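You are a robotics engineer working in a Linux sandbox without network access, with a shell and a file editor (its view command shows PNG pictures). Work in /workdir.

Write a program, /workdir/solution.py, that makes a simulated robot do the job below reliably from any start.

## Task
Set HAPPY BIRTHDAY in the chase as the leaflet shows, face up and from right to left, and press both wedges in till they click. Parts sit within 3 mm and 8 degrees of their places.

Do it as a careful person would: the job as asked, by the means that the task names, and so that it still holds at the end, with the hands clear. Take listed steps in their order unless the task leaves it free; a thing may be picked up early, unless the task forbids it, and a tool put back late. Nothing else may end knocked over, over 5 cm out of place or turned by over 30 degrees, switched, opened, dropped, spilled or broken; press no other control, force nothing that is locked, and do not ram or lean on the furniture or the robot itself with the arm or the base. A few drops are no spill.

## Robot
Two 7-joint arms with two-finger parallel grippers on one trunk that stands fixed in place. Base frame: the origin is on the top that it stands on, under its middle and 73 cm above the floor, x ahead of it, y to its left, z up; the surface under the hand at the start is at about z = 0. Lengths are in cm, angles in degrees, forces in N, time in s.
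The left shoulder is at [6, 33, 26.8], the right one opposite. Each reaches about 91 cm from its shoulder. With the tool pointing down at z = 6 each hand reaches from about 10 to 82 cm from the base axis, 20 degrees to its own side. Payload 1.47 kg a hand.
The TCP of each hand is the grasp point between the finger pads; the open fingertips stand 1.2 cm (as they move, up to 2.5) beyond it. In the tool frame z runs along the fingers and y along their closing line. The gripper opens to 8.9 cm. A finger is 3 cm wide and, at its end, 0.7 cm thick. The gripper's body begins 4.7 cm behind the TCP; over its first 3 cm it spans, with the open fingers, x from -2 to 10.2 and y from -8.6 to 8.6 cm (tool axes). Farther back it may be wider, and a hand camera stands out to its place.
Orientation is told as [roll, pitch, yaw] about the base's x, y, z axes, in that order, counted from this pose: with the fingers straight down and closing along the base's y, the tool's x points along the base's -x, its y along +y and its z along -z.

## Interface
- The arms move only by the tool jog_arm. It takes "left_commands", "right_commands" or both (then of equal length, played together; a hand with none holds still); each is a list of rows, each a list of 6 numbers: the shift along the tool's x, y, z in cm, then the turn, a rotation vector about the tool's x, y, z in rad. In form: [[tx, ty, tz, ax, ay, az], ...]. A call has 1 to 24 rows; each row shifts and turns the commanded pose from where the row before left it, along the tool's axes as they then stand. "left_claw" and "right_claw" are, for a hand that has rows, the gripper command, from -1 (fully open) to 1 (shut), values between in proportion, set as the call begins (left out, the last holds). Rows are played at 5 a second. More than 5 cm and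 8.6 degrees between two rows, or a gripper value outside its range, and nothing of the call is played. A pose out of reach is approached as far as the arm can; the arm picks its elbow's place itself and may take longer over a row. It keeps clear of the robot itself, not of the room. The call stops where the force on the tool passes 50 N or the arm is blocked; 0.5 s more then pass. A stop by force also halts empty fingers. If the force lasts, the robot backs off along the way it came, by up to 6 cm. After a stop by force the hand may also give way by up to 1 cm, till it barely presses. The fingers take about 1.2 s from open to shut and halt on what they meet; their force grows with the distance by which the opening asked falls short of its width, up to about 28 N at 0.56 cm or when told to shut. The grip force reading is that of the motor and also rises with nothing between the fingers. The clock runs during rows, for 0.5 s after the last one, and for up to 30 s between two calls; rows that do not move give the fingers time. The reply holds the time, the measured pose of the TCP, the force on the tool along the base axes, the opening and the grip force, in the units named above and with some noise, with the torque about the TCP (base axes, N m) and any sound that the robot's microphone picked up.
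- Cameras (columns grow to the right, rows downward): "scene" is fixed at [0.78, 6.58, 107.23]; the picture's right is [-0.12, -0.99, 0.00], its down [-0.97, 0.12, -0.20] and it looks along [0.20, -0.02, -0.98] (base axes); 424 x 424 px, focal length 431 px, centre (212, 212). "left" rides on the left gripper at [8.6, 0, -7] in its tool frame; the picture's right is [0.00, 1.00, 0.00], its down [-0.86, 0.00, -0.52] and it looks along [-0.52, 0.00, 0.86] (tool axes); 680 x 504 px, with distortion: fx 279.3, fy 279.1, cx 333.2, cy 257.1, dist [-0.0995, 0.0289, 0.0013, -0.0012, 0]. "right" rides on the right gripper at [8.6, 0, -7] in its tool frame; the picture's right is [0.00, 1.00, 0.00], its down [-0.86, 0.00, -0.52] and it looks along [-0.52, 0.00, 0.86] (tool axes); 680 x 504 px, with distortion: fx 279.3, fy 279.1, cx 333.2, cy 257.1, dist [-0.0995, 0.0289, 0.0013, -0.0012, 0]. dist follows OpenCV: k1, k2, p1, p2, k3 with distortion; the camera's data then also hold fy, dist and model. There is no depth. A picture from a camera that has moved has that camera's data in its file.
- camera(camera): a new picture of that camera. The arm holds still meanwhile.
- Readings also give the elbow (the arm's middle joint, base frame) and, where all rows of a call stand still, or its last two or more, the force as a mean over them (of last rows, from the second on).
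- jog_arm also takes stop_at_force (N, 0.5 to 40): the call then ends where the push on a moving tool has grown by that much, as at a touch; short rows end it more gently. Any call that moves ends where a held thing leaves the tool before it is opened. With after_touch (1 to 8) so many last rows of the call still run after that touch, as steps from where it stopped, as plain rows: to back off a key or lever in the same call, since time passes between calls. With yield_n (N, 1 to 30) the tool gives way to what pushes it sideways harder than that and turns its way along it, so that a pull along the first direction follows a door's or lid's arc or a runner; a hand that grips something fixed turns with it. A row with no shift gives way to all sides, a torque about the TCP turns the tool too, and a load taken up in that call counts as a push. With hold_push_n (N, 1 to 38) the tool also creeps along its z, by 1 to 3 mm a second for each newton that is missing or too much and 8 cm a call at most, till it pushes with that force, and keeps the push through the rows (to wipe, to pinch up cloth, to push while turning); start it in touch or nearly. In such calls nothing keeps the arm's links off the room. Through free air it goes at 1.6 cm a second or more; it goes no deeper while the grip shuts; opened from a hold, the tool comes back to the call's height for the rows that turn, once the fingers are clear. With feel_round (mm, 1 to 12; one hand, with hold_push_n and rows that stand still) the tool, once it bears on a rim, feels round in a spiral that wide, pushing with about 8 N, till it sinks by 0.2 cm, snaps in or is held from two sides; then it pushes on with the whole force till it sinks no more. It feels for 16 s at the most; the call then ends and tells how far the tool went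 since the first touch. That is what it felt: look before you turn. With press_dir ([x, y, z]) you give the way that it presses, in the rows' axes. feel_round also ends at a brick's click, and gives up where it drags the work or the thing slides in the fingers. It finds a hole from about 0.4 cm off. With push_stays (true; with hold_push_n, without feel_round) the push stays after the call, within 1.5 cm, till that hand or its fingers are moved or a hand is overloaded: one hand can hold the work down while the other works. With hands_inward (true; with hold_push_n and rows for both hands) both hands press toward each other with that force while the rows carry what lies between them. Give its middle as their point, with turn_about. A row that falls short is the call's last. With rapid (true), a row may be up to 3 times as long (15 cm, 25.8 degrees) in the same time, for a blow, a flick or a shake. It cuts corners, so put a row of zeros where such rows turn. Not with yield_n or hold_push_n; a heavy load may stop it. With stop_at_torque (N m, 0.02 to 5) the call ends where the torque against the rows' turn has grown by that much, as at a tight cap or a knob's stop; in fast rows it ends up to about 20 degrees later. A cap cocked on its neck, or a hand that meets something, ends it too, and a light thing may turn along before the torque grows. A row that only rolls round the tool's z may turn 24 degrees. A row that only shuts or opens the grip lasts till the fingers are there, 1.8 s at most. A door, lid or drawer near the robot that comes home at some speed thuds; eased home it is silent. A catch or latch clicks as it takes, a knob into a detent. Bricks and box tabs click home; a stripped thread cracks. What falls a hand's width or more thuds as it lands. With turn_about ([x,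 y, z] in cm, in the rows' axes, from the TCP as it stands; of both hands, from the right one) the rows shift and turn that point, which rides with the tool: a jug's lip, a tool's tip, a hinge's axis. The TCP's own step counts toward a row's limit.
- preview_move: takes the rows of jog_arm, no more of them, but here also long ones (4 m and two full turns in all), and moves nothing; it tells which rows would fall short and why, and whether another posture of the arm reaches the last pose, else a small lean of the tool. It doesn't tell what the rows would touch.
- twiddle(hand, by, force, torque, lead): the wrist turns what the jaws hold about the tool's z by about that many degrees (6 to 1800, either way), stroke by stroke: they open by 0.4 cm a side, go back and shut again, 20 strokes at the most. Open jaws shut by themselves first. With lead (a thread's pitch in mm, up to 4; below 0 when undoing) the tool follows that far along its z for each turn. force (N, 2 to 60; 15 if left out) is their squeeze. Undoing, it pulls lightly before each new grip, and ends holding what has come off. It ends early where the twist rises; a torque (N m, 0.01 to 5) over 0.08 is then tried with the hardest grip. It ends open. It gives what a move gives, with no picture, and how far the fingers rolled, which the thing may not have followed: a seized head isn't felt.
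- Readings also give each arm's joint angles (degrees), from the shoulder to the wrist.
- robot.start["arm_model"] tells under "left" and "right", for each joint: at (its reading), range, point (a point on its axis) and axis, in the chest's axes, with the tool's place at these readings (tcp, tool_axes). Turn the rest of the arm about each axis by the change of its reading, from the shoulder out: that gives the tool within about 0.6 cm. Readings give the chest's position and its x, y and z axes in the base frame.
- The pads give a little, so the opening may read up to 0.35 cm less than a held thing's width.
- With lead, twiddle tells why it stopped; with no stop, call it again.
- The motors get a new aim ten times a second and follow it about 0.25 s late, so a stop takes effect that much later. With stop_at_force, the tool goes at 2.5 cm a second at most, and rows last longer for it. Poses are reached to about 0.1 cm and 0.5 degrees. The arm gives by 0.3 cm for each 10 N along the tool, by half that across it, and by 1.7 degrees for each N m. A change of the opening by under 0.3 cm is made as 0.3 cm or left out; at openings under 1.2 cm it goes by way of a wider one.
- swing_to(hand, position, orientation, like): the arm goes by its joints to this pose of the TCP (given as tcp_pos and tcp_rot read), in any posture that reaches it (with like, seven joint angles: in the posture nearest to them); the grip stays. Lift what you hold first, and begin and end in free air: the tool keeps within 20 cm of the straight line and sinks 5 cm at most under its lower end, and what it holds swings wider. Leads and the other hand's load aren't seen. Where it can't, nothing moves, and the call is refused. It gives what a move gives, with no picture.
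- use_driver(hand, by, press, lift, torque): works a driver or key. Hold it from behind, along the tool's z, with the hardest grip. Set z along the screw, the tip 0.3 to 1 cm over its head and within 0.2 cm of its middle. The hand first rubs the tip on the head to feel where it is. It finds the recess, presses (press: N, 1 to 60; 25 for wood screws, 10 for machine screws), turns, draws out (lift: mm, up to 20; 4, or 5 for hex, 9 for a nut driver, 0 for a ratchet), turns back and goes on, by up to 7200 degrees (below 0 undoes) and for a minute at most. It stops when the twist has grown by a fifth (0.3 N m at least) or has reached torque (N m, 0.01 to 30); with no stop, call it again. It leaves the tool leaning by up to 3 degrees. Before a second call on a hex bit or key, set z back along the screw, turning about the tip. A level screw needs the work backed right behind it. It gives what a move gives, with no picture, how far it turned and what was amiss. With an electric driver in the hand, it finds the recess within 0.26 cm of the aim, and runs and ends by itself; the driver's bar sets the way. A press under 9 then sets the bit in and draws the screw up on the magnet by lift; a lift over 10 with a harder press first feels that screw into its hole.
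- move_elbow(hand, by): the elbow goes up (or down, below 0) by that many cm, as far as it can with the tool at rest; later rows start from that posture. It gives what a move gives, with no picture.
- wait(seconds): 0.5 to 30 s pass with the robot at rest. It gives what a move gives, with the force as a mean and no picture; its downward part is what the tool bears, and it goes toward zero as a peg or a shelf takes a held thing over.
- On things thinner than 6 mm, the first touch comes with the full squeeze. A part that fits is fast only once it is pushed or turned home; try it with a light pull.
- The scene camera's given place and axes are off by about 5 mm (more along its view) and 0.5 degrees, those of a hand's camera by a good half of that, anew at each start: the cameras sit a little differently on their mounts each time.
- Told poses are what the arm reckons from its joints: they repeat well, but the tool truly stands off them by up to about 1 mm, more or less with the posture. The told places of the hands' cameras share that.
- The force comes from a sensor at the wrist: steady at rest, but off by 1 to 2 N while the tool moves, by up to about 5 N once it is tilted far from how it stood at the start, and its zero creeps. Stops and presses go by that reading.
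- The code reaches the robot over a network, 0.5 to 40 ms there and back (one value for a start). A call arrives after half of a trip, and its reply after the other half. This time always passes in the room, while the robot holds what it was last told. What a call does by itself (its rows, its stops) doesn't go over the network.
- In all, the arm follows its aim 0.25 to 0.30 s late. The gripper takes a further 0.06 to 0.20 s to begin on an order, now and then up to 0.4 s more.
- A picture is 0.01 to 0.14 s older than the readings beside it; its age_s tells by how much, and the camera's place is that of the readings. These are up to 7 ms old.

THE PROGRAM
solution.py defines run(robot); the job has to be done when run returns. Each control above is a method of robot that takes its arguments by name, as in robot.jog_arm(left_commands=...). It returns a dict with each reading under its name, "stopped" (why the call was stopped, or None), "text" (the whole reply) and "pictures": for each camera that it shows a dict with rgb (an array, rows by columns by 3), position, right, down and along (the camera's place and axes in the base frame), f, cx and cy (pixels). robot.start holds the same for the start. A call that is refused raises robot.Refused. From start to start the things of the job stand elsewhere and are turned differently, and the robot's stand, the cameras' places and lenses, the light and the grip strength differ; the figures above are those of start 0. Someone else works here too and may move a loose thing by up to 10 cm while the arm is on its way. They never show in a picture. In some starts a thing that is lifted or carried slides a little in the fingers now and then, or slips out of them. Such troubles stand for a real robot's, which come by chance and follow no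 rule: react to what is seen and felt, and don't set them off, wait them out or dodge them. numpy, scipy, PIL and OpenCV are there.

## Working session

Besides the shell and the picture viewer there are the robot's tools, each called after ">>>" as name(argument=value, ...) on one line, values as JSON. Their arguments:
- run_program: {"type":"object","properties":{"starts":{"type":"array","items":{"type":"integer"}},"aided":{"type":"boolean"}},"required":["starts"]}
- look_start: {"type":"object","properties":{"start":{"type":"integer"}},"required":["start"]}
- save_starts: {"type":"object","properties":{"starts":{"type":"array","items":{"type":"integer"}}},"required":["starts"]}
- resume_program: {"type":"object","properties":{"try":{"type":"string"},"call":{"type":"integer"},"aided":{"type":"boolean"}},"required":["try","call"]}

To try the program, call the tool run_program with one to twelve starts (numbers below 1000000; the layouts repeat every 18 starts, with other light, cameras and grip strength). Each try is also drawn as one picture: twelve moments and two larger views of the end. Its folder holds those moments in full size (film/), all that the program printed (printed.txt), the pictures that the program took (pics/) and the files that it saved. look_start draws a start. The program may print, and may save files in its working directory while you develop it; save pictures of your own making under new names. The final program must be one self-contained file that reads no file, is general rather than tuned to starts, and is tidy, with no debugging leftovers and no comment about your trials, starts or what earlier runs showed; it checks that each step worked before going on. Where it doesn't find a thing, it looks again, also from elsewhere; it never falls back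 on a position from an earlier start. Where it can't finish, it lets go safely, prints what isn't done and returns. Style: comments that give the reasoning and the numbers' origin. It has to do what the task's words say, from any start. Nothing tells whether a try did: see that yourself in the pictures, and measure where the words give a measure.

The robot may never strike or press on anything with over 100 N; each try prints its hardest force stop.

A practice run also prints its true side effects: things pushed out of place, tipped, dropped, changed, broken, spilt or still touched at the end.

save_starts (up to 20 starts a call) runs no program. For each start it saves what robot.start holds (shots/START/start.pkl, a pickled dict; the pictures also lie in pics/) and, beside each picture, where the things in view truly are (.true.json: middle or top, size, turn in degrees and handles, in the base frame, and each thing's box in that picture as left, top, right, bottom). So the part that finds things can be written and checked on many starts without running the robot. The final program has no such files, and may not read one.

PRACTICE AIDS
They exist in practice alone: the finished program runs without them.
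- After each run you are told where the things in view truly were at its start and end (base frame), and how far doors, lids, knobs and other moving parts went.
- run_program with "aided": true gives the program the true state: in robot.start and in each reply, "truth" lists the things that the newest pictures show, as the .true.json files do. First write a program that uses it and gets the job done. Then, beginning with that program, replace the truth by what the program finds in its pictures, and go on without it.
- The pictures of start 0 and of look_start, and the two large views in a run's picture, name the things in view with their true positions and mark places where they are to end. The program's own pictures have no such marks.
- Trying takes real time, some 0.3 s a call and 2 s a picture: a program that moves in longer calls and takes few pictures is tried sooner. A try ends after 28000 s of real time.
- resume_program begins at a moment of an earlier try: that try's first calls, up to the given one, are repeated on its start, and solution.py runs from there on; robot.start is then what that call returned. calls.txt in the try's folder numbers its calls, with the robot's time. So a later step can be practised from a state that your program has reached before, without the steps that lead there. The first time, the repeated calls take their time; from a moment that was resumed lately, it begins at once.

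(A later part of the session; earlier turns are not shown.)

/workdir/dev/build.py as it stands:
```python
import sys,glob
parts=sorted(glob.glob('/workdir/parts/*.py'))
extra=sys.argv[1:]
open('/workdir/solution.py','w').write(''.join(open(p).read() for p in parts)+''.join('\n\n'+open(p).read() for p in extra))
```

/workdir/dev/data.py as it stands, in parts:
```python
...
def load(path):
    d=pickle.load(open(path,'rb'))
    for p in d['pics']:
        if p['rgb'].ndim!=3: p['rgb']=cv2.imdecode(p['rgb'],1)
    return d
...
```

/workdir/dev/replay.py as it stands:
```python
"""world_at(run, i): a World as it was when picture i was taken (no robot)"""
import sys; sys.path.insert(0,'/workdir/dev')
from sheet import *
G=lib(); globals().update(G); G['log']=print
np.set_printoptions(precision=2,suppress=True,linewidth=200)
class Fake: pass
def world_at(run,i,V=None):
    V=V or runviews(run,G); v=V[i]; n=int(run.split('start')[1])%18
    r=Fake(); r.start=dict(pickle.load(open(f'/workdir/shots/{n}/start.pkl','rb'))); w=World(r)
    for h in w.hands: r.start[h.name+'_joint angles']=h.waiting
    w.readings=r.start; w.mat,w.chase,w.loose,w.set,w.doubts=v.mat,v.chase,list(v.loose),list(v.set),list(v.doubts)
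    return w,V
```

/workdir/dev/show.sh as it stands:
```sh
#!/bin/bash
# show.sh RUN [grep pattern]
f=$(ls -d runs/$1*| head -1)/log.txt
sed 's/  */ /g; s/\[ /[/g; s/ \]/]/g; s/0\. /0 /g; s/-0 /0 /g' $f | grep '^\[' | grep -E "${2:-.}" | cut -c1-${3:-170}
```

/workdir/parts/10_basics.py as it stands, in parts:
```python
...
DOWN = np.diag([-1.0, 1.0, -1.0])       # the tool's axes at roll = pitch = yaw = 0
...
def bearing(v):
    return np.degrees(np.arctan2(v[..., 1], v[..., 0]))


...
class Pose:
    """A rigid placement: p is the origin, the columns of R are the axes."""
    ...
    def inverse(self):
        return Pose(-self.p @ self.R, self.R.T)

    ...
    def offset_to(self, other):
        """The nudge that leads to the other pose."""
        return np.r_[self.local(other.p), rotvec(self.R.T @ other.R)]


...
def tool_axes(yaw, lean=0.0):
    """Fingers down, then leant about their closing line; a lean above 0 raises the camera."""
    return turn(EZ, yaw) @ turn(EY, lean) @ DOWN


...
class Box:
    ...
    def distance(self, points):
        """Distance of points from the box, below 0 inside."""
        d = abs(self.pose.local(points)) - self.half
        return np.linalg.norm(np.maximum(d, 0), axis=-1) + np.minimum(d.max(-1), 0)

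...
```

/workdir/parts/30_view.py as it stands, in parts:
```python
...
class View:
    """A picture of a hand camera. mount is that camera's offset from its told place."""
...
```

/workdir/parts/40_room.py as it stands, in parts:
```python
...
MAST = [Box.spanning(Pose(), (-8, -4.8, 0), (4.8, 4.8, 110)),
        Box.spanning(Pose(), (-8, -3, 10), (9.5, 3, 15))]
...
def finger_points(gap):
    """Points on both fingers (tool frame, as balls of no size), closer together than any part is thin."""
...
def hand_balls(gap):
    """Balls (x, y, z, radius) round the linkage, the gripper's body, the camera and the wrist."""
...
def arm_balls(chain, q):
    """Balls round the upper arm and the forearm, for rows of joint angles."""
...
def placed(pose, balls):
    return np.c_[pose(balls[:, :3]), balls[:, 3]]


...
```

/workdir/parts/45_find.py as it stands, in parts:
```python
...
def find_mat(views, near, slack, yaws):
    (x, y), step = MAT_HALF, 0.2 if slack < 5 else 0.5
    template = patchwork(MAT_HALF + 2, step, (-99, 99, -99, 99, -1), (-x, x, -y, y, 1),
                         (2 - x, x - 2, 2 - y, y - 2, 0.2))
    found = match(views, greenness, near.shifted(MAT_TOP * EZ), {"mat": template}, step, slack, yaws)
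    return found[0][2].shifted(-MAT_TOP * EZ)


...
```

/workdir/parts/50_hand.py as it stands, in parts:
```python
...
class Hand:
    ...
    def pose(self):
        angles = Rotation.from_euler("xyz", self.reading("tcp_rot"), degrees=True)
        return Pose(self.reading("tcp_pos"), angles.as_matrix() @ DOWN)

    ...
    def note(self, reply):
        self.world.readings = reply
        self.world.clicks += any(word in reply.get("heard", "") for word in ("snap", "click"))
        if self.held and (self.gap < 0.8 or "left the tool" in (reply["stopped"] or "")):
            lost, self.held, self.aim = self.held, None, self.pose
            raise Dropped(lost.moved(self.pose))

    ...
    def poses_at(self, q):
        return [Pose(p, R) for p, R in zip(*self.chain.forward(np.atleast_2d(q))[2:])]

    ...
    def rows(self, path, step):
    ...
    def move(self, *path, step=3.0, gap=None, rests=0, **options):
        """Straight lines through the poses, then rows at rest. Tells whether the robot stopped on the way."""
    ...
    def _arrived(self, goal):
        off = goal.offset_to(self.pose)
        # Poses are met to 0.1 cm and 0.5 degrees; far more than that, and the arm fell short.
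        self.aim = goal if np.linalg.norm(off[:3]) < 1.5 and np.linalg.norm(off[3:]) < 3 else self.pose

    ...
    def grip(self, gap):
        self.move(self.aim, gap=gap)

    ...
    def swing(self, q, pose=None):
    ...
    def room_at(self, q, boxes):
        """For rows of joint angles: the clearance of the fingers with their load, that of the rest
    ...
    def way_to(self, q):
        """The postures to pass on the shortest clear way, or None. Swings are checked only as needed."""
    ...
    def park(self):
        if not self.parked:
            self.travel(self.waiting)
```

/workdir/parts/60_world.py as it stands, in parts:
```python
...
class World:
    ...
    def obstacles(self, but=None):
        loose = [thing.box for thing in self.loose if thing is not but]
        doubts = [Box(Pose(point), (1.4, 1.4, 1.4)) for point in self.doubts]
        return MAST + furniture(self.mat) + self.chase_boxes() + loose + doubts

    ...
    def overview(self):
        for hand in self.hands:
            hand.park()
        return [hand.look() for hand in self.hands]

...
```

```bash
cd /workdir; cat > dev/probe.py <<'E'
import pickle
def run(robot):
    w = World(robot); rec = []
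    views = [View(robot.start["pictures"][h.name], h.gap, h.mount) for h in w.hands]
    w.mat = find_mat(views, Pose((35, 0, 0)), 35, range(-30, 31, 2))
    views = w.overview(); w.mat = find_mat(views, Pose((35, 0, 0)), 35, range(-30, 31, 2))
    rng = np.random.default_rng(1); boxes = w.obstacles()
    try:
      for h in w.hands:
        h.grip(3.9)
        poses = [Pose((rng.uniform(0, 32), rng.uniform(-50, 50), rng.uniform(9, 22)), tool_axes(rng.uniform(0, 360), rng.choice([0, 0, rng.uniform(-45, 55)]))) for _ in range(3000)]
        Q = []
        for sw, part in ((0, poses[:2000]), (30, poses[2000:2500]), (-30, poses[2500:])):
            q, m = h.chain.inverse(part, sw); q = q[m > 4]
            room = h.room_at(q, boxes)
            Q += list(q[(room[:, 0] > 1) & (room[:, 1] > 0) & (room[:, 2] > 1) & ((room[:, 1] < 7) | (q[:, 3] > 150))])
        Q = [Q[i] for i in rng.permutation(len(Q))[:130]]
        while Q:
            q = Q.pop(int(np.argmin([abs(x - h.joints).max() for x in Q]))); pose = h.poses_at(q)[0]
            r = dict(hand=h.name, q=q, before=h.joints)
            try:
                way = h.way_to(q)
                if way is None: continue
                for via in way: h.swing(via)
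                r['before'] = h.joints
                path = h.poses_at(np.linspace(h.joints, q, 2 + int(abs(q - h.joints).max() / 8))[1:])
                r['preview'] = robot.preview_move(**{f"{h.name}_commands": h.rows(path, 5)[:24]})['text']
                if 'fall short' not in r['preview']:
                    h.move(*path, step=4.9); r['jog'] = h.joints; r['jogoff'] = pose.offset_to(h.pose); r['stopped'] = w.readings['stopped']
                ang = Rotation.from_matrix(pose.R @ DOWN).as_euler("xyz", degrees=True); t = w.readings['time']
                try:
                    h.note(robot.swing_to(hand=h.name, position=pose.p.tolist(), orientation=ang.tolist(), like=q.tolist()))
                    h._arrived(pose); r['swing'] = h.joints; r['swingstop'] = w.readings['stopped']; r['text'] = w.readings['text'][:300]; r['dt'] = w.readings['time'] - t
                except robot.Refused as e: r['refused'] = str(e)
            except Trouble as e: r['trouble'] = str(e)
            rec.append(r)
        try: h.park()
        except Trouble as e: print(e); h.swing(h.waiting)
    except Exception as e: print(repr(e))
    pickle.dump(dict(rec=rec, mat=(w.mat.p, w.mat.R)), open('probe.pkl', 'wb')); print(len(rec))
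E
python3 dev/build.py dev/probe.py
```

```text
(no output)
```

>>> run_program(starts=[0])

```text
start 0: the program ran to its end; ended at 753 s after 801 calls; force stops 0; side effects: none; picture: runs/022_start0/film.png
truly, at the start (base frame, cm): type chase middle [30.4, -0.1, 1.9], turned -104.0 degrees; spacing bar middle [47.9, 11.7, 1.6], turned -80.0 degrees; star block middle [37.5, -14.5, 2.1], turned 178.0 degrees; letter h block middle [41.5, 29.7, 2.1], turned -77.0 degrees; letter a block middle [15.8, 7.9, 1.2], turned -41.0 degrees; letter p block middle [38.6, 23.2, 2.1], turned 95.0 degrees; letter p block middle [46.5, -30.3, 2.1], turned -71.0 degrees; letter y block middle [10.4, 19.2, 1.2], turned -121.0 degrees; star block middle [21.8, 34.4, 2.1], turned -71.0 degrees; letter b block middle [32.9, 32.7, 2.1], turned -65.0 degrees; letter i block middle [43.4, -20.5, 2.1], turned 28.0 degrees; letter r block middle [21.8, -14.6, 2.1], turned 15.0 degrees; letter t block middle [21.8, -28.0, 2.1], turned 178.0 degrees; letter h block middle [46.1, -34.8, 2.1], turned 89.0 degrees; letter d block middle [39.1, -36.7, 2.1], turned -70.0 degrees; letter a block middle [32.1, -36.7, 2.1], turned -58.0 degrees
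truly, at the end (base frame, cm): type chase middle [30.4, -0.1, 1.9], turned -104.0 degrees; spacing bar middle [47.9, 11.7, 1.6], turned -80.0 degrees; star block middle [37.5, -14.5, 2.1], turned 178.0 degrees; letter h block middle [41.5, 29.7, 2.1], turned -77.0 degrees; letter a block middle [15.8, 7.9, 1.2], turned -41.0 degrees; letter p block middle [38.6, 23.2, 2.1], turned 95.0 degrees; letter p block middle [46.5, -30.3, 2.1], turned -71.0 degrees; letter y block middle [10.4, 19.2, 1.2], turned -121.0 degrees; star block middle [21.8, 34.4, 2.1], turned -71.0 degrees; letter b block middle [32.9, 32.7, 2.1], turned -65.0 degrees; letter i block middle [43.4, -20.5, 2.1], turned 28.0 degrees; letter r block middle [21.8, -14.6, 2.1], turned 15.0 degrees; letter t block middle [21.8, -28.0, 2.1], turned 178.0 degrees; letter h block middle [46.1, -34.8, 2.1], turned 89.0 degrees; letter d block middle [39.1, -36.7, 2.1], turned -70.0 degrees; letter a block middle [32.1, -36.7, 2.1], turned -58.0 degrees
the right arm finds no clear way
254
```

```bash
cd /workdir; cat > tmp/an.py <<'E'
import sys; sys.path.insert(0,'/workdir/dev')
from replay import *
D=pickle.load(open('/workdir/runs/022_start0/probe.pkl','rb')); rec=D['rec']
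r=Fake(); r.start=dict(pickle.load(open('/workdir/shots/0/start.pkl','rb'))); w=World(r); w.mat=Pose(*D['mat'])
H={h.name:h for h in w.hands}
import collections,re
rows=[]
for x in rec:
    h=H[x['hand']]; q=x['q']; pose=h.poses_at(q)[0]
    balls=np.r_[placed(pose,finger_points(3.9)),placed(pose,hand_balls(3.9))]
    col=[]
    for s in (h.chain.shoulder,h.other.chain.shoulder):
        off=balls[:,:3]-s; off[:,2]=np.maximum(off[:,2],0); col.append((np.linalg.norm(off,axis=1)-balls[:,3]).min()-4.5)
    mine=np.r_[balls,arm_balls(h.chain,q[None])[0]]
    mast=min((b.distance(mine[:,:3])-mine[:,3]).min() for b in MAST)
    k='trouble' if 'trouble' in x else ('P' if 'fall short' in x['preview'] else 'p')+('R' if 'refused' in x else 'F' if abs(x['swing']-q).max()>25 else 's')
    rows.append((k,x['hand'][0],*col,mast,q,x))
print(collections.Counter(r[0] for r in rows))
for r_ in rows:
    k,hn,a,b,m,q,x=r_
    if k!='ps': print(k,hn,'own %.1f oth %.1f mast %.1f'%(a,b,m),q.round().astype(int), (x['swing']-q).round().astype(int) if 'swing' in x else '', x.get('swingstop') or '')
print(collections.Counter(re.sub(r'[-\d.]+','N',r_[-1].get('preview',''))[:260] for r_ in rows))
ok=[r_ for r_ in rows if r_[0]=='ps']
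print('ok own',np.sort([r_[2] for r_ in ok])[:12],'\noth',np.sort([r_[3] for r_ in ok])[:12],'\nmast',np.sort([r_[4] for r_ in ok])[:12],'\nj4',np.sort([r_[5][3] for r_ in ok])[-12:])
dr=np.array([abs(r_[-1]['jog']-r_[5]).max() for r_ in rows if 'jog' in r_[-1]]); print('drift',np.percentile(dr,[10,50,90,100]))
print('swing dev',np.percentile([abs(r_[-1]['swing']-r_[5]).max() for r_ in ok],[10,50,90,100]))
E
python3 tmp/an.py
```

```text
Counter({'ps': 248, 'pR': 5, 'PR': 1})
pR l own 3.4 oth 61.2 mast 2.8 [ -40  -75    0  173    0   82 -143]  
pR l own 3.2 oth 61.0 mast 8.6 [-28 -85   0 172   0  94 -38]  
pR r own 56.5 oth 4.6 mast 2.2 [ 61  47  30  60 -22  77  62]  
PR r own 46.5 oth 13.0 mast 3.0 [ 68  31   0  83   0  65 158]  
pR r own 2.6 oth 51.7 mast 11.2 [-13 -96  30 177  30  99  85]  
pR r own 3.1 oth 68.6 mast 16.5 [-147  -95   30  167   31  107   16]  
Counter({'every row is in reach': 253, 'right hand would fall short: row N (row N: the arm would meet the other arm; short by N cm and N degrees; no clear posture reaches the last pose from here; it does with the tool turned by [N, N, N] degrees about the base axes)': 1})
ok own [2.78 3.01 3.58 3.7  4.15 4.37 4.47 4.86 4.96 5.09 5.21 5.53] 
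oth [3.52 4.   5.22 6.24 7.15 7.5  8.1  8.13 8.15 8.7  8.81 8.94] 
mast [0.05 0.09 0.09 0.29 0.3  0.31 0.32 0.38 0.43 0.44 0.44 0.52] 
j4 [173.47 174.06 174.21 174.65 174.85 175.16 175.29 175.34 175.41 175.93 176.01 176.58]
drift [ 1.18  7.1  26.5  65.3 ]
swing dev [ 0.3   1.22  4.43 15.  ]
```

```bash
cd /workdir; dev/show.sh 021_start13 . 170 | grep -v -E "feel|chase|sits|held|gripped" | grep -n -E "blocked|held up|stop|!" | grep -v refused | head; dev/show.sh 021_start13 . 150 | grep -v -E "feel| chase|sits|held|gripped" | awk '/DROPPED/{f=1} f' | head -42
```

```text
50:[537 p114 948s] ! swing_to stopped (left hand): the arm was blocked; the commanded pose is now the measured one {'stops so far': 1}
51:[538 p114 951s] ! wait None {'stops so far': 1}
52:[539 p114 952s] ! wait None {'stops so far': 1}
53:[540 p114 953s] ! wait None {'stops so far': 1}
54:[541 p114 954s] ! jog_arm None {'stops so far': 1}
55:[542 p114 955s] ! swing_to stopped (left hand): the arm was blocked; the commanded pose is now the measured one {'stops so far': 2}
56:[543 p114 956s] ! wait None {'stops so far': 2}
57:[544 p114 957s] ! wait None {'stops so far': 2}
58:[545 p114 958s] ! wait None {'stops so far': 2}
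59:[546 p114 959s] ! swing_to None {'stops so far': 2}
[356 p69 558s] DROPPED [52.13 -44.05 10.63] [22.15 22.6 8.63]
[358 p70 560s] looking for D ['wedge', 'wedge', 'Y', 'block'] []
[361 p71 576s] pick block right True 0.59 [-0.04 0 0.03 0 1.51 -0.] [17.72 -21.61 1.3] False 2.4
[370 p72 590s] put [-0.2 -0.2 0.06 -0.21 0.01 12.41]
[372 p72 592s] looking for D ['wedge', 'wedge', 'Y', 'block'] []
[381 p76 605s] looking for D ['wedge', 'wedge', 'Y', 'A'] []
[396 p82 634s] ! refused swing_to it found no way there; nothing moved
[398 p82 637s] ! refused swing_to it found no way there; nothing moved
[399 p82 637s] ! refused swing_to it found no way there; nothing moved
[402 p82 640s] ! refused swing_to it found no way there; nothing moved
[422 p87 693s] looking for D ['wedge', 'wedge', 'Y', 'A'] []
[423 p87 693s] ! refused swing_to it found no way there; nothing moved
[425 p87 705s] ! refused swing_to it found no way there; nothing moved
[427 p87 707s] ! refused swing_to it found no way there; nothing moved
[441 p92 734s] ! refused swing_to it found no way there; nothing moved
[443 p92 736s] ! refused swing_to it found no way there; nothing moved
[445 p92 737s] ! refused swing_to it found no way there; nothing moved
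[470 p99 788s] looking for D ['wedge', 'wedge', 'Y', 'A'] []
[471 p99 788s] ! refused swing_to it found no way there; nothing moved
[473 p99 801s] ! refused swing_to it found no way there; nothing moved
[475 p99 802s] ! refused swing_to it found no way there; nothing moved
[480 p99 818s] TROUBLE the right arm finds no clear way
[480 p99 818s] looking for D ['wedge', 'wedge', 'Y', 'A'] []
[511 p111 878s] ! refused swing_to it found no way there; nothing moved
[513 p111 896s] ! refused swing_to it found no way there; nothing moved
[515 p111 897s] ! refused swing_to it found no way there; nothing moved
[537 p114 948s] ! swing_to stopped (left hand): the arm was blocked; the commanded pose is now the measured one {'stops so far': 1}
[538 p114 951s] ! wait None {'stops so far': 1}
[539 p114 952s] ! wait None {'stops so far': 1}
[540 p114 953s] ! wait None {'stops so far': 1}
[541 p114 954s] ! jog_arm None {'stops so far': 1}
[542 p114 955s] ! swing_to stopped (left hand): the arm was blocked; the commanded pose is now the measured one {'stops so far': 2}
[543 p114 956s] ! wait None {'stops so far': 2}
[544 p114 957s] ! wait None {'stops so far': 2}
[545 p114 958s] ! wait None {'stops so far': 2}
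[546 p114 959s] ! swing_to None {'stops so far': 2}
[547 p114 963s] ! swing_to None {'stops so far': 2}
[548 p115 967s] looking for D ['wedge', 'wedge', 'Y', 'A'] []
[549 p115 967s] ! jog_arm None {'stops so far': 2}
[550 p115 971s] ! swing_to None {'stops so far': 2}
[553 p117 975s] ! swing_to None {'stops so far': 2}
[555 p118 977s] ! swing_to None {'stops so far': 2}
```

```bash
cd /workdir; cat > solution.py <<'E'
def run(robot):
    s = robot.start
    for k in ("left_joint angles", "left_tcp_pos", "left_tcp_rot", "left_elbow", "right_joint angles", "right_tcp_pos"): print(k, s.get(k))
    print(str(s.get("text"))[:600])
E
sed -n '530,540p' runs/021_start13/calls.txt
```

```text
530 970.9 s jog_arm
531 974.9 s swing_to
532 974.9 s camera
533 975.0 s camera
534 977.2 s swing_to
535 977.3 s camera
536 980.7 s swing_to
537 980.7 s camera
538 983.6 s swing_to
539 984.7 s wait
540 985.7 s wait
```

>>> resume_program(try="021_start13", call=537)

```text
start 13: the program ran to its end; ended at 943 s after 0 calls; force stops 0; side effects: none; picture: runs/023_start13/film.png
truly, at the start (base frame, cm): type chase middle [29.5, -22.0, 1.9], turned -90.0 degrees; spacing bar middle [43.8, -22.5, 1.6], turned 60.0 degrees; star block middle [42.2, -40.5, 2.1], turned 13.0 degrees; letter h block middle [44.0, 12.3, 2.1], turned 51.0 degrees; letter a block middle [17.7, -21.6, 1.3], turned -114.0 degrees; letter p block middle [36.8, 11.7, 2.1], turned 0.0 degrees; letter p block middle [44.7, -47.1, 2.1], turned 172.0 degrees; letter y block middle [20.2, 16.5, 1.2], turned -115.0 degrees; star block middle [11.2, 15.3, 1.2], turned 5.0 degrees; letter b block middle [47.1, 3.3, 2.1], turned 73.0 degrees; letter i block middle [36.4, -36.3, 2.1],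 turned -27.0 degrees; letter r block middle [13.3, -41.4, 1.2], turned 141.0 degrees; letter t block middle [26.0, -48.5, 2.1], turned -96.0 degrees; letter h block middle [38.7, -51.0, 2.1], turned -18.0 degrees; letter d block middle [45.3, -57.6, 2.1], turned -140.0 degrees; letter a block middle [37.5, -45.2, 2.1], turned -142.0 degrees
truly, at the end (base frame, cm): type chase middle [29.5, -22.0, 1.9], turned -90.0 degrees; spacing bar middle [29.6, -22.0, 2.7], turned -90.0 degrees; star block middle [31.7, -29.1, 3.2], turned -90.0 degrees; letter h block middle [27.4, -22.1, 3.2], turned -90.0 degrees; letter a block middle [40.0, 3.7, 1.9], turned 0.0 degrees; letter p block middle [31.7, -20.8, 3.2], turned -90.0 degrees; letter p block middle [31.7, -22.8, 3.2], turned -90.0 degrees; letter y block middle [31.7, -18.8, 3.2], turned -90.0 degrees; star block middle [31.7, -16.3, 3.2], turned 90.0 degrees; letter b block middle [27.4, -29.4, 3.2], turned -90.0 degrees; letter i block middle [27.4, -27.8, 3.2], turned -90.0 degrees; letter r block middle [27.4, -26.1, 3.2], turned -90.0 degrees; letter t block middle [27.4, -24.1, 3.2], turned -90.0 degrees; letter h block middle [31.7, -26.8, 3.2], turned 90.0 degrees; letter a block middle [31.7, -24.8, 3.2], turned -90.0 degrees; letter y block middle [7.6, -15.3, 1.2], turned -157.0 degrees
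left_joint angles [13.5, -55.9, 0.1, 121.7, -4.5, 94.6, 12.5]
left_tcp_pos [27.99, 29.72, 48.01]
left_tcp_rot [0.1, 20.0, -179.9]
left_elbow [-14.68, 37.91, 47.6]
right_joint angles [25.0, -40.2, -1.2, 161.3, 11.0, 86.5, -159.3]
right_tcp_pos [16.81, -23.0, 16.55]
taken
```

```bash
cd /workdir; awk '$2>925 && $2<962' runs/021_start13/calls.txt | tr '\n' ';'
```

```text
509 925.7 s jog_arm;510 928.6 s swing_to;511 929.7 s swing_to;512 930.7 s swing_to;513 930.8 s camera;514 934.0 s swing_to;515 935.9 s swing_to;516 945.0 s swing_to;517 947.7 s swing_to;518 950.7 s swing_to;519 951.7 s wait;520 952.8 s wait;521 953.8 s wait;522 955.0 s jog_arm;523 956.2 s swing_to;524 957.2 s wait;525 958.2 s wait;526 959.3 s wait;
```

>>> resume_program(try="021_start13", call=517)

```text
start 13: the program ran to its end; ended at 907 s after 0 calls; force stops 0; side effects: none; picture: runs/024_start13/film.png
truly, at the start (base frame, cm): type chase middle [29.5, -22.0, 1.9], turned -90.0 degrees; spacing bar middle [43.8, -22.5, 1.6], turned 60.0 degrees; star block middle [42.2, -40.5, 2.1], turned 13.0 degrees; letter h block middle [44.0, 12.3, 2.1], turned 51.0 degrees; letter a block middle [17.7, -21.6, 1.3], turned -114.0 degrees; letter p block middle [36.8, 11.7, 2.1], turned 0.0 degrees; letter p block middle [44.7, -47.1, 2.1], turned 172.0 degrees; letter y block middle [20.2, 16.5, 1.2], turned -115.0 degrees; star block middle [11.2, 15.3, 1.2], turned 5.0 degrees; letter b block middle [47.1, 3.3, 2.1], turned 73.0 degrees; letter i block middle [36.4, -36.3, 2.1], turned -27.0 degrees; letter r block middle [13.3, -41.4, 1.2], turned 141.0 degrees; letter t block middle [26.0, -48.5, 2.1], turned -96.0 degrees; letter h block middle [38.7, -51.0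, 2.1], turned -18.0 degrees; letter d block middle [45.3, -57.6, 2.1], turned -140.0 degrees; letter a block middle [37.5, -45.2, 2.1], turned -142.0 degrees
truly, at the end (base frame, cm): type chase middle [29.5, -22.0, 1.9], turned -90.0 degrees; spacing bar middle [29.6, -22.0, 2.7], turned -90.0 degrees; star block middle [31.7, -29.1, 3.2], turned -90.0 degrees; letter h block middle [27.4, -22.1, 3.2], turned -90.0 degrees; letter a block middle [40.0, 3.7, 1.9], turned 0.0 degrees; letter p block middle [31.7, -20.8, 3.2], turned -90.0 degrees; letter p block middle [31.7, -22.8, 3.2], turned -90.0 degrees; letter y block middle [31.7, -18.8, 3.2], turned -90.0 degrees; star block middle [31.7, -16.3, 3.2], turned 90.0 degrees; letter b block middle [27.4, -29.4, 3.2], turned -90.0 degrees; letter i block middle [27.4, -27.8, 3.2], turned -90.0 degrees; letter r block middle [27.4, -26.1, 3.2], turned -90.0 degrees; letter t block middle [27.4, -24.1, 3.2], turned -90.0 degrees; letter h block middle [31.7, -26.8, 3.2], turned 90.0 degrees; letter a block middle [31.7, -24.8, 3.2], turned -90.0 degrees; letter y block middle [7.6, -15.3, 1.2], turned -157.0 degrees
left_joint angles [-64.8, 13.1, -12.7, 59.8, -70.2, 109.3, -66.5]
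left_tcp_pos [-6.2, 80.53, 64.39]
left_tcp_rot [-56.4, -49.6, -116.0]
left_elbow [9.89, 43.99, 54.2]
right_joint angles [13.5, -55.7, 0.2, 121.6, -4.6, 94.7, 12.5]
right_tcp_pos [27.98, -29.68, 48.01]
time: 906.9
left_tcp_pos: [-6.2, 80.53, 64.39]
left_tcp_rot: [-56.4, -49.6, -116.0]
left_ft_force: [0.8, 0.6, -0.2]
left_moment: [-0.01, 0.03, 0.08]
left_finger_gap: 3.2
left_grip_force: 0.0
left_joint angles: [-64.8, 13.1, -12.7, 59.8, -70.2, 109.3, -66.5]
left_elbow: [9.89, 43.99, 54.2]
right_tcp_pos: [27.98, -29.68, 48.01]
right_tcp_rot: [0.1, 19.9, 180.0]
right_ft_force: [0.1, -0.4, 0.0]
right_moment: [0.03, 0.01, 0.02]
right_finger_gap: 3.44
right_grip_force: 0.0
right_joint angles: [13.5, -55.7, 0.2, 121.6, -4.6, 94.7, 12.5]
right_elbow: [-14.69, -37.89, 47.6]
chest position: [-0.01, 0.0
```

```bash
cd /workdir
cat > tmp/mats.py <<'E'
import sys; sys.path.insert(0,'/workdir/dev')
from replay import *
out={}
for n in range(18):
    r=Fake(); r.start=dict(pickle.load(open(f'/workdir/shots/{n}/start.pkl','rb'))); w=World(r)
    views=[View(r.start["pictures"][h.name], h.gap, h.mount) for h in w.hands]
    m=find_mat(views,Pose((35,0,0)),35,range(-30,31,2)); out[n]=(m.p,m.R)
    print(n,m.p[:2].round(),round(bearing(m.R[:,0])),end=' | ')
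pickle.dump(out,open('/workdir/tmp/mats.pkl','wb'))
print(w.hands[1].chain.limits.T, w.hands[1].waiting, w.hands[1].chain.axes[0])
E
python3 tmp/mats.py; cat dev/t_plan.py | head -40; cat dev/ed.py
```

```text
0 [36. -2.] 0 | 1 [ 36. -12.] 0 | 2 [ 36. -12.] 0 | 3 [36.  3.] 0 | 4 [36. -2.] 0 | 5 [ 36. -12.] 0 | 6 [ 30. -17.] 0 | 7 [ 36. -12.] 0 | 8 [ 36. -12.] 0 | 9 [ 36. -12.] 0 | 10 [ 36. -12.] 0 | 11 [36. -2.] 0 | 12 [ 36. -12.] 0 | 13 [ 35. -22.] 0 | 14 [ 36. -12.] 0 | 15 [35.  3.] 0 | 16 [30.  3.] 0 | 17 [36.  8.] 0 | [[-175. -116. -175.   -3. -175.  -95. -175.]
 [ 175.  118.  175.  181.  175.  178.  175.]] [ 13.88 -55.89   0.   121.78  -4.73  94.63  12.71] [0. 0. 1.]
import sys,time,json; sys.path.insert(0,'/workdir/dev')
from data import *
G=lib(); globals().update(G)
np.set_printoptions(precision=1,suppress=True,linewidth=200)
def sname(t): return t['name'].split()[1].upper() if 'letter' in t['name'] else {'spacing':'bar','locking':'wedge'}.get(t['name'].split()[0],t['name'].split()[0])
class Fake: pass
for n in map(int,sys.argv[1:]):
    r=Fake(); r.start=pickle.load(open(f'shots/{n}/start.pkl','rb')); w=World(r)
    views=[View(r.start['pictures'][h.name],h.gap,h.mount) for h in w.hands]; w.mat=find_mat(views,Pose((35,0,0)),35,[0])
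    T={}
    for f in glob.glob(f'shots/{n}/pics/*.true.json'):
        d=json.load(open(f)); d=d if isinstance(d,list) else d.get('things',d)
        for t in d: T[(t['name'],tuple(t['centre']))]=t
    for t in T.values():
        k=sname(t); c=np.array(t['centre'])
        if k=='type': w.chase=flat_pose(c[0],c[1],2,t['yaw']); continue
        R=turn(EZ,t['yaw'])@(RESTS[1] if t['tilt']>60 else np.eye(3)); S=SHAPES[k]; p=Pose(c-R@(S.low+S.high)/2,R)
        p=p.shifted(EZ*(t['foot_top_z'][0]-p(S.corners)[:,2].min())); w.loose.append(Thing(k,p))
    r.start=dict(r.start)
    for h in w.hands: r.start[h.name+'_joint angles']=h.waiting
    w.readings=r.start
    out=[]; t00=time.time()
    for slot in places():
        c=[t for t in w.loose if t.kind==slot.kind]
        if not c:
            if slot.kind!='wedge': w.set.append(slot); continue
            c=[Thing('wedge',Pose(w.mat((3,14,1.6)),RESTS[1]))]; w.loose+=c
        t=c[0]; s=slot.kind[0] if slot.kind!='bar' else 'bar'; at=t.centre
        for k in range(5):
            t0=time.time(); m=(lambda p:p.straight() or p.roundabout())(Planner(w,t,w.chase@slot.pose)); dt=time.time()-t0
            if not m: s+=' FAIL%s(%.0fs)'%(at[:2],dt); break
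            s+=':%s%.1f'%(m.hand.name[0],m.cost)+('(%.0fs)'%dt if dt>2 else '')
            if m.final: break
            t.pose=m.goal
        out.append(s); w.loose.remove(t); w.set.append(slot)
    print(n,w.chase.p[:2],'%.0fs'%(time.time()-t00),' '.join(out),flush=True)
def sub(p,a,b,cnt=1):
    p='/workdir/parts/'+p; s=open(p).read(); assert s.count(a)>=1,(p,a); open(p,'w').write(s.replace(a,b,cnt))
def between(p,a,b,new):
    p='/workdir/parts/'+p; s=open(p).read(); i=s.index(a); j=s.index(b,i) if b else len(s); open(p,'w').write(s[:i]+new+s[j:])
```

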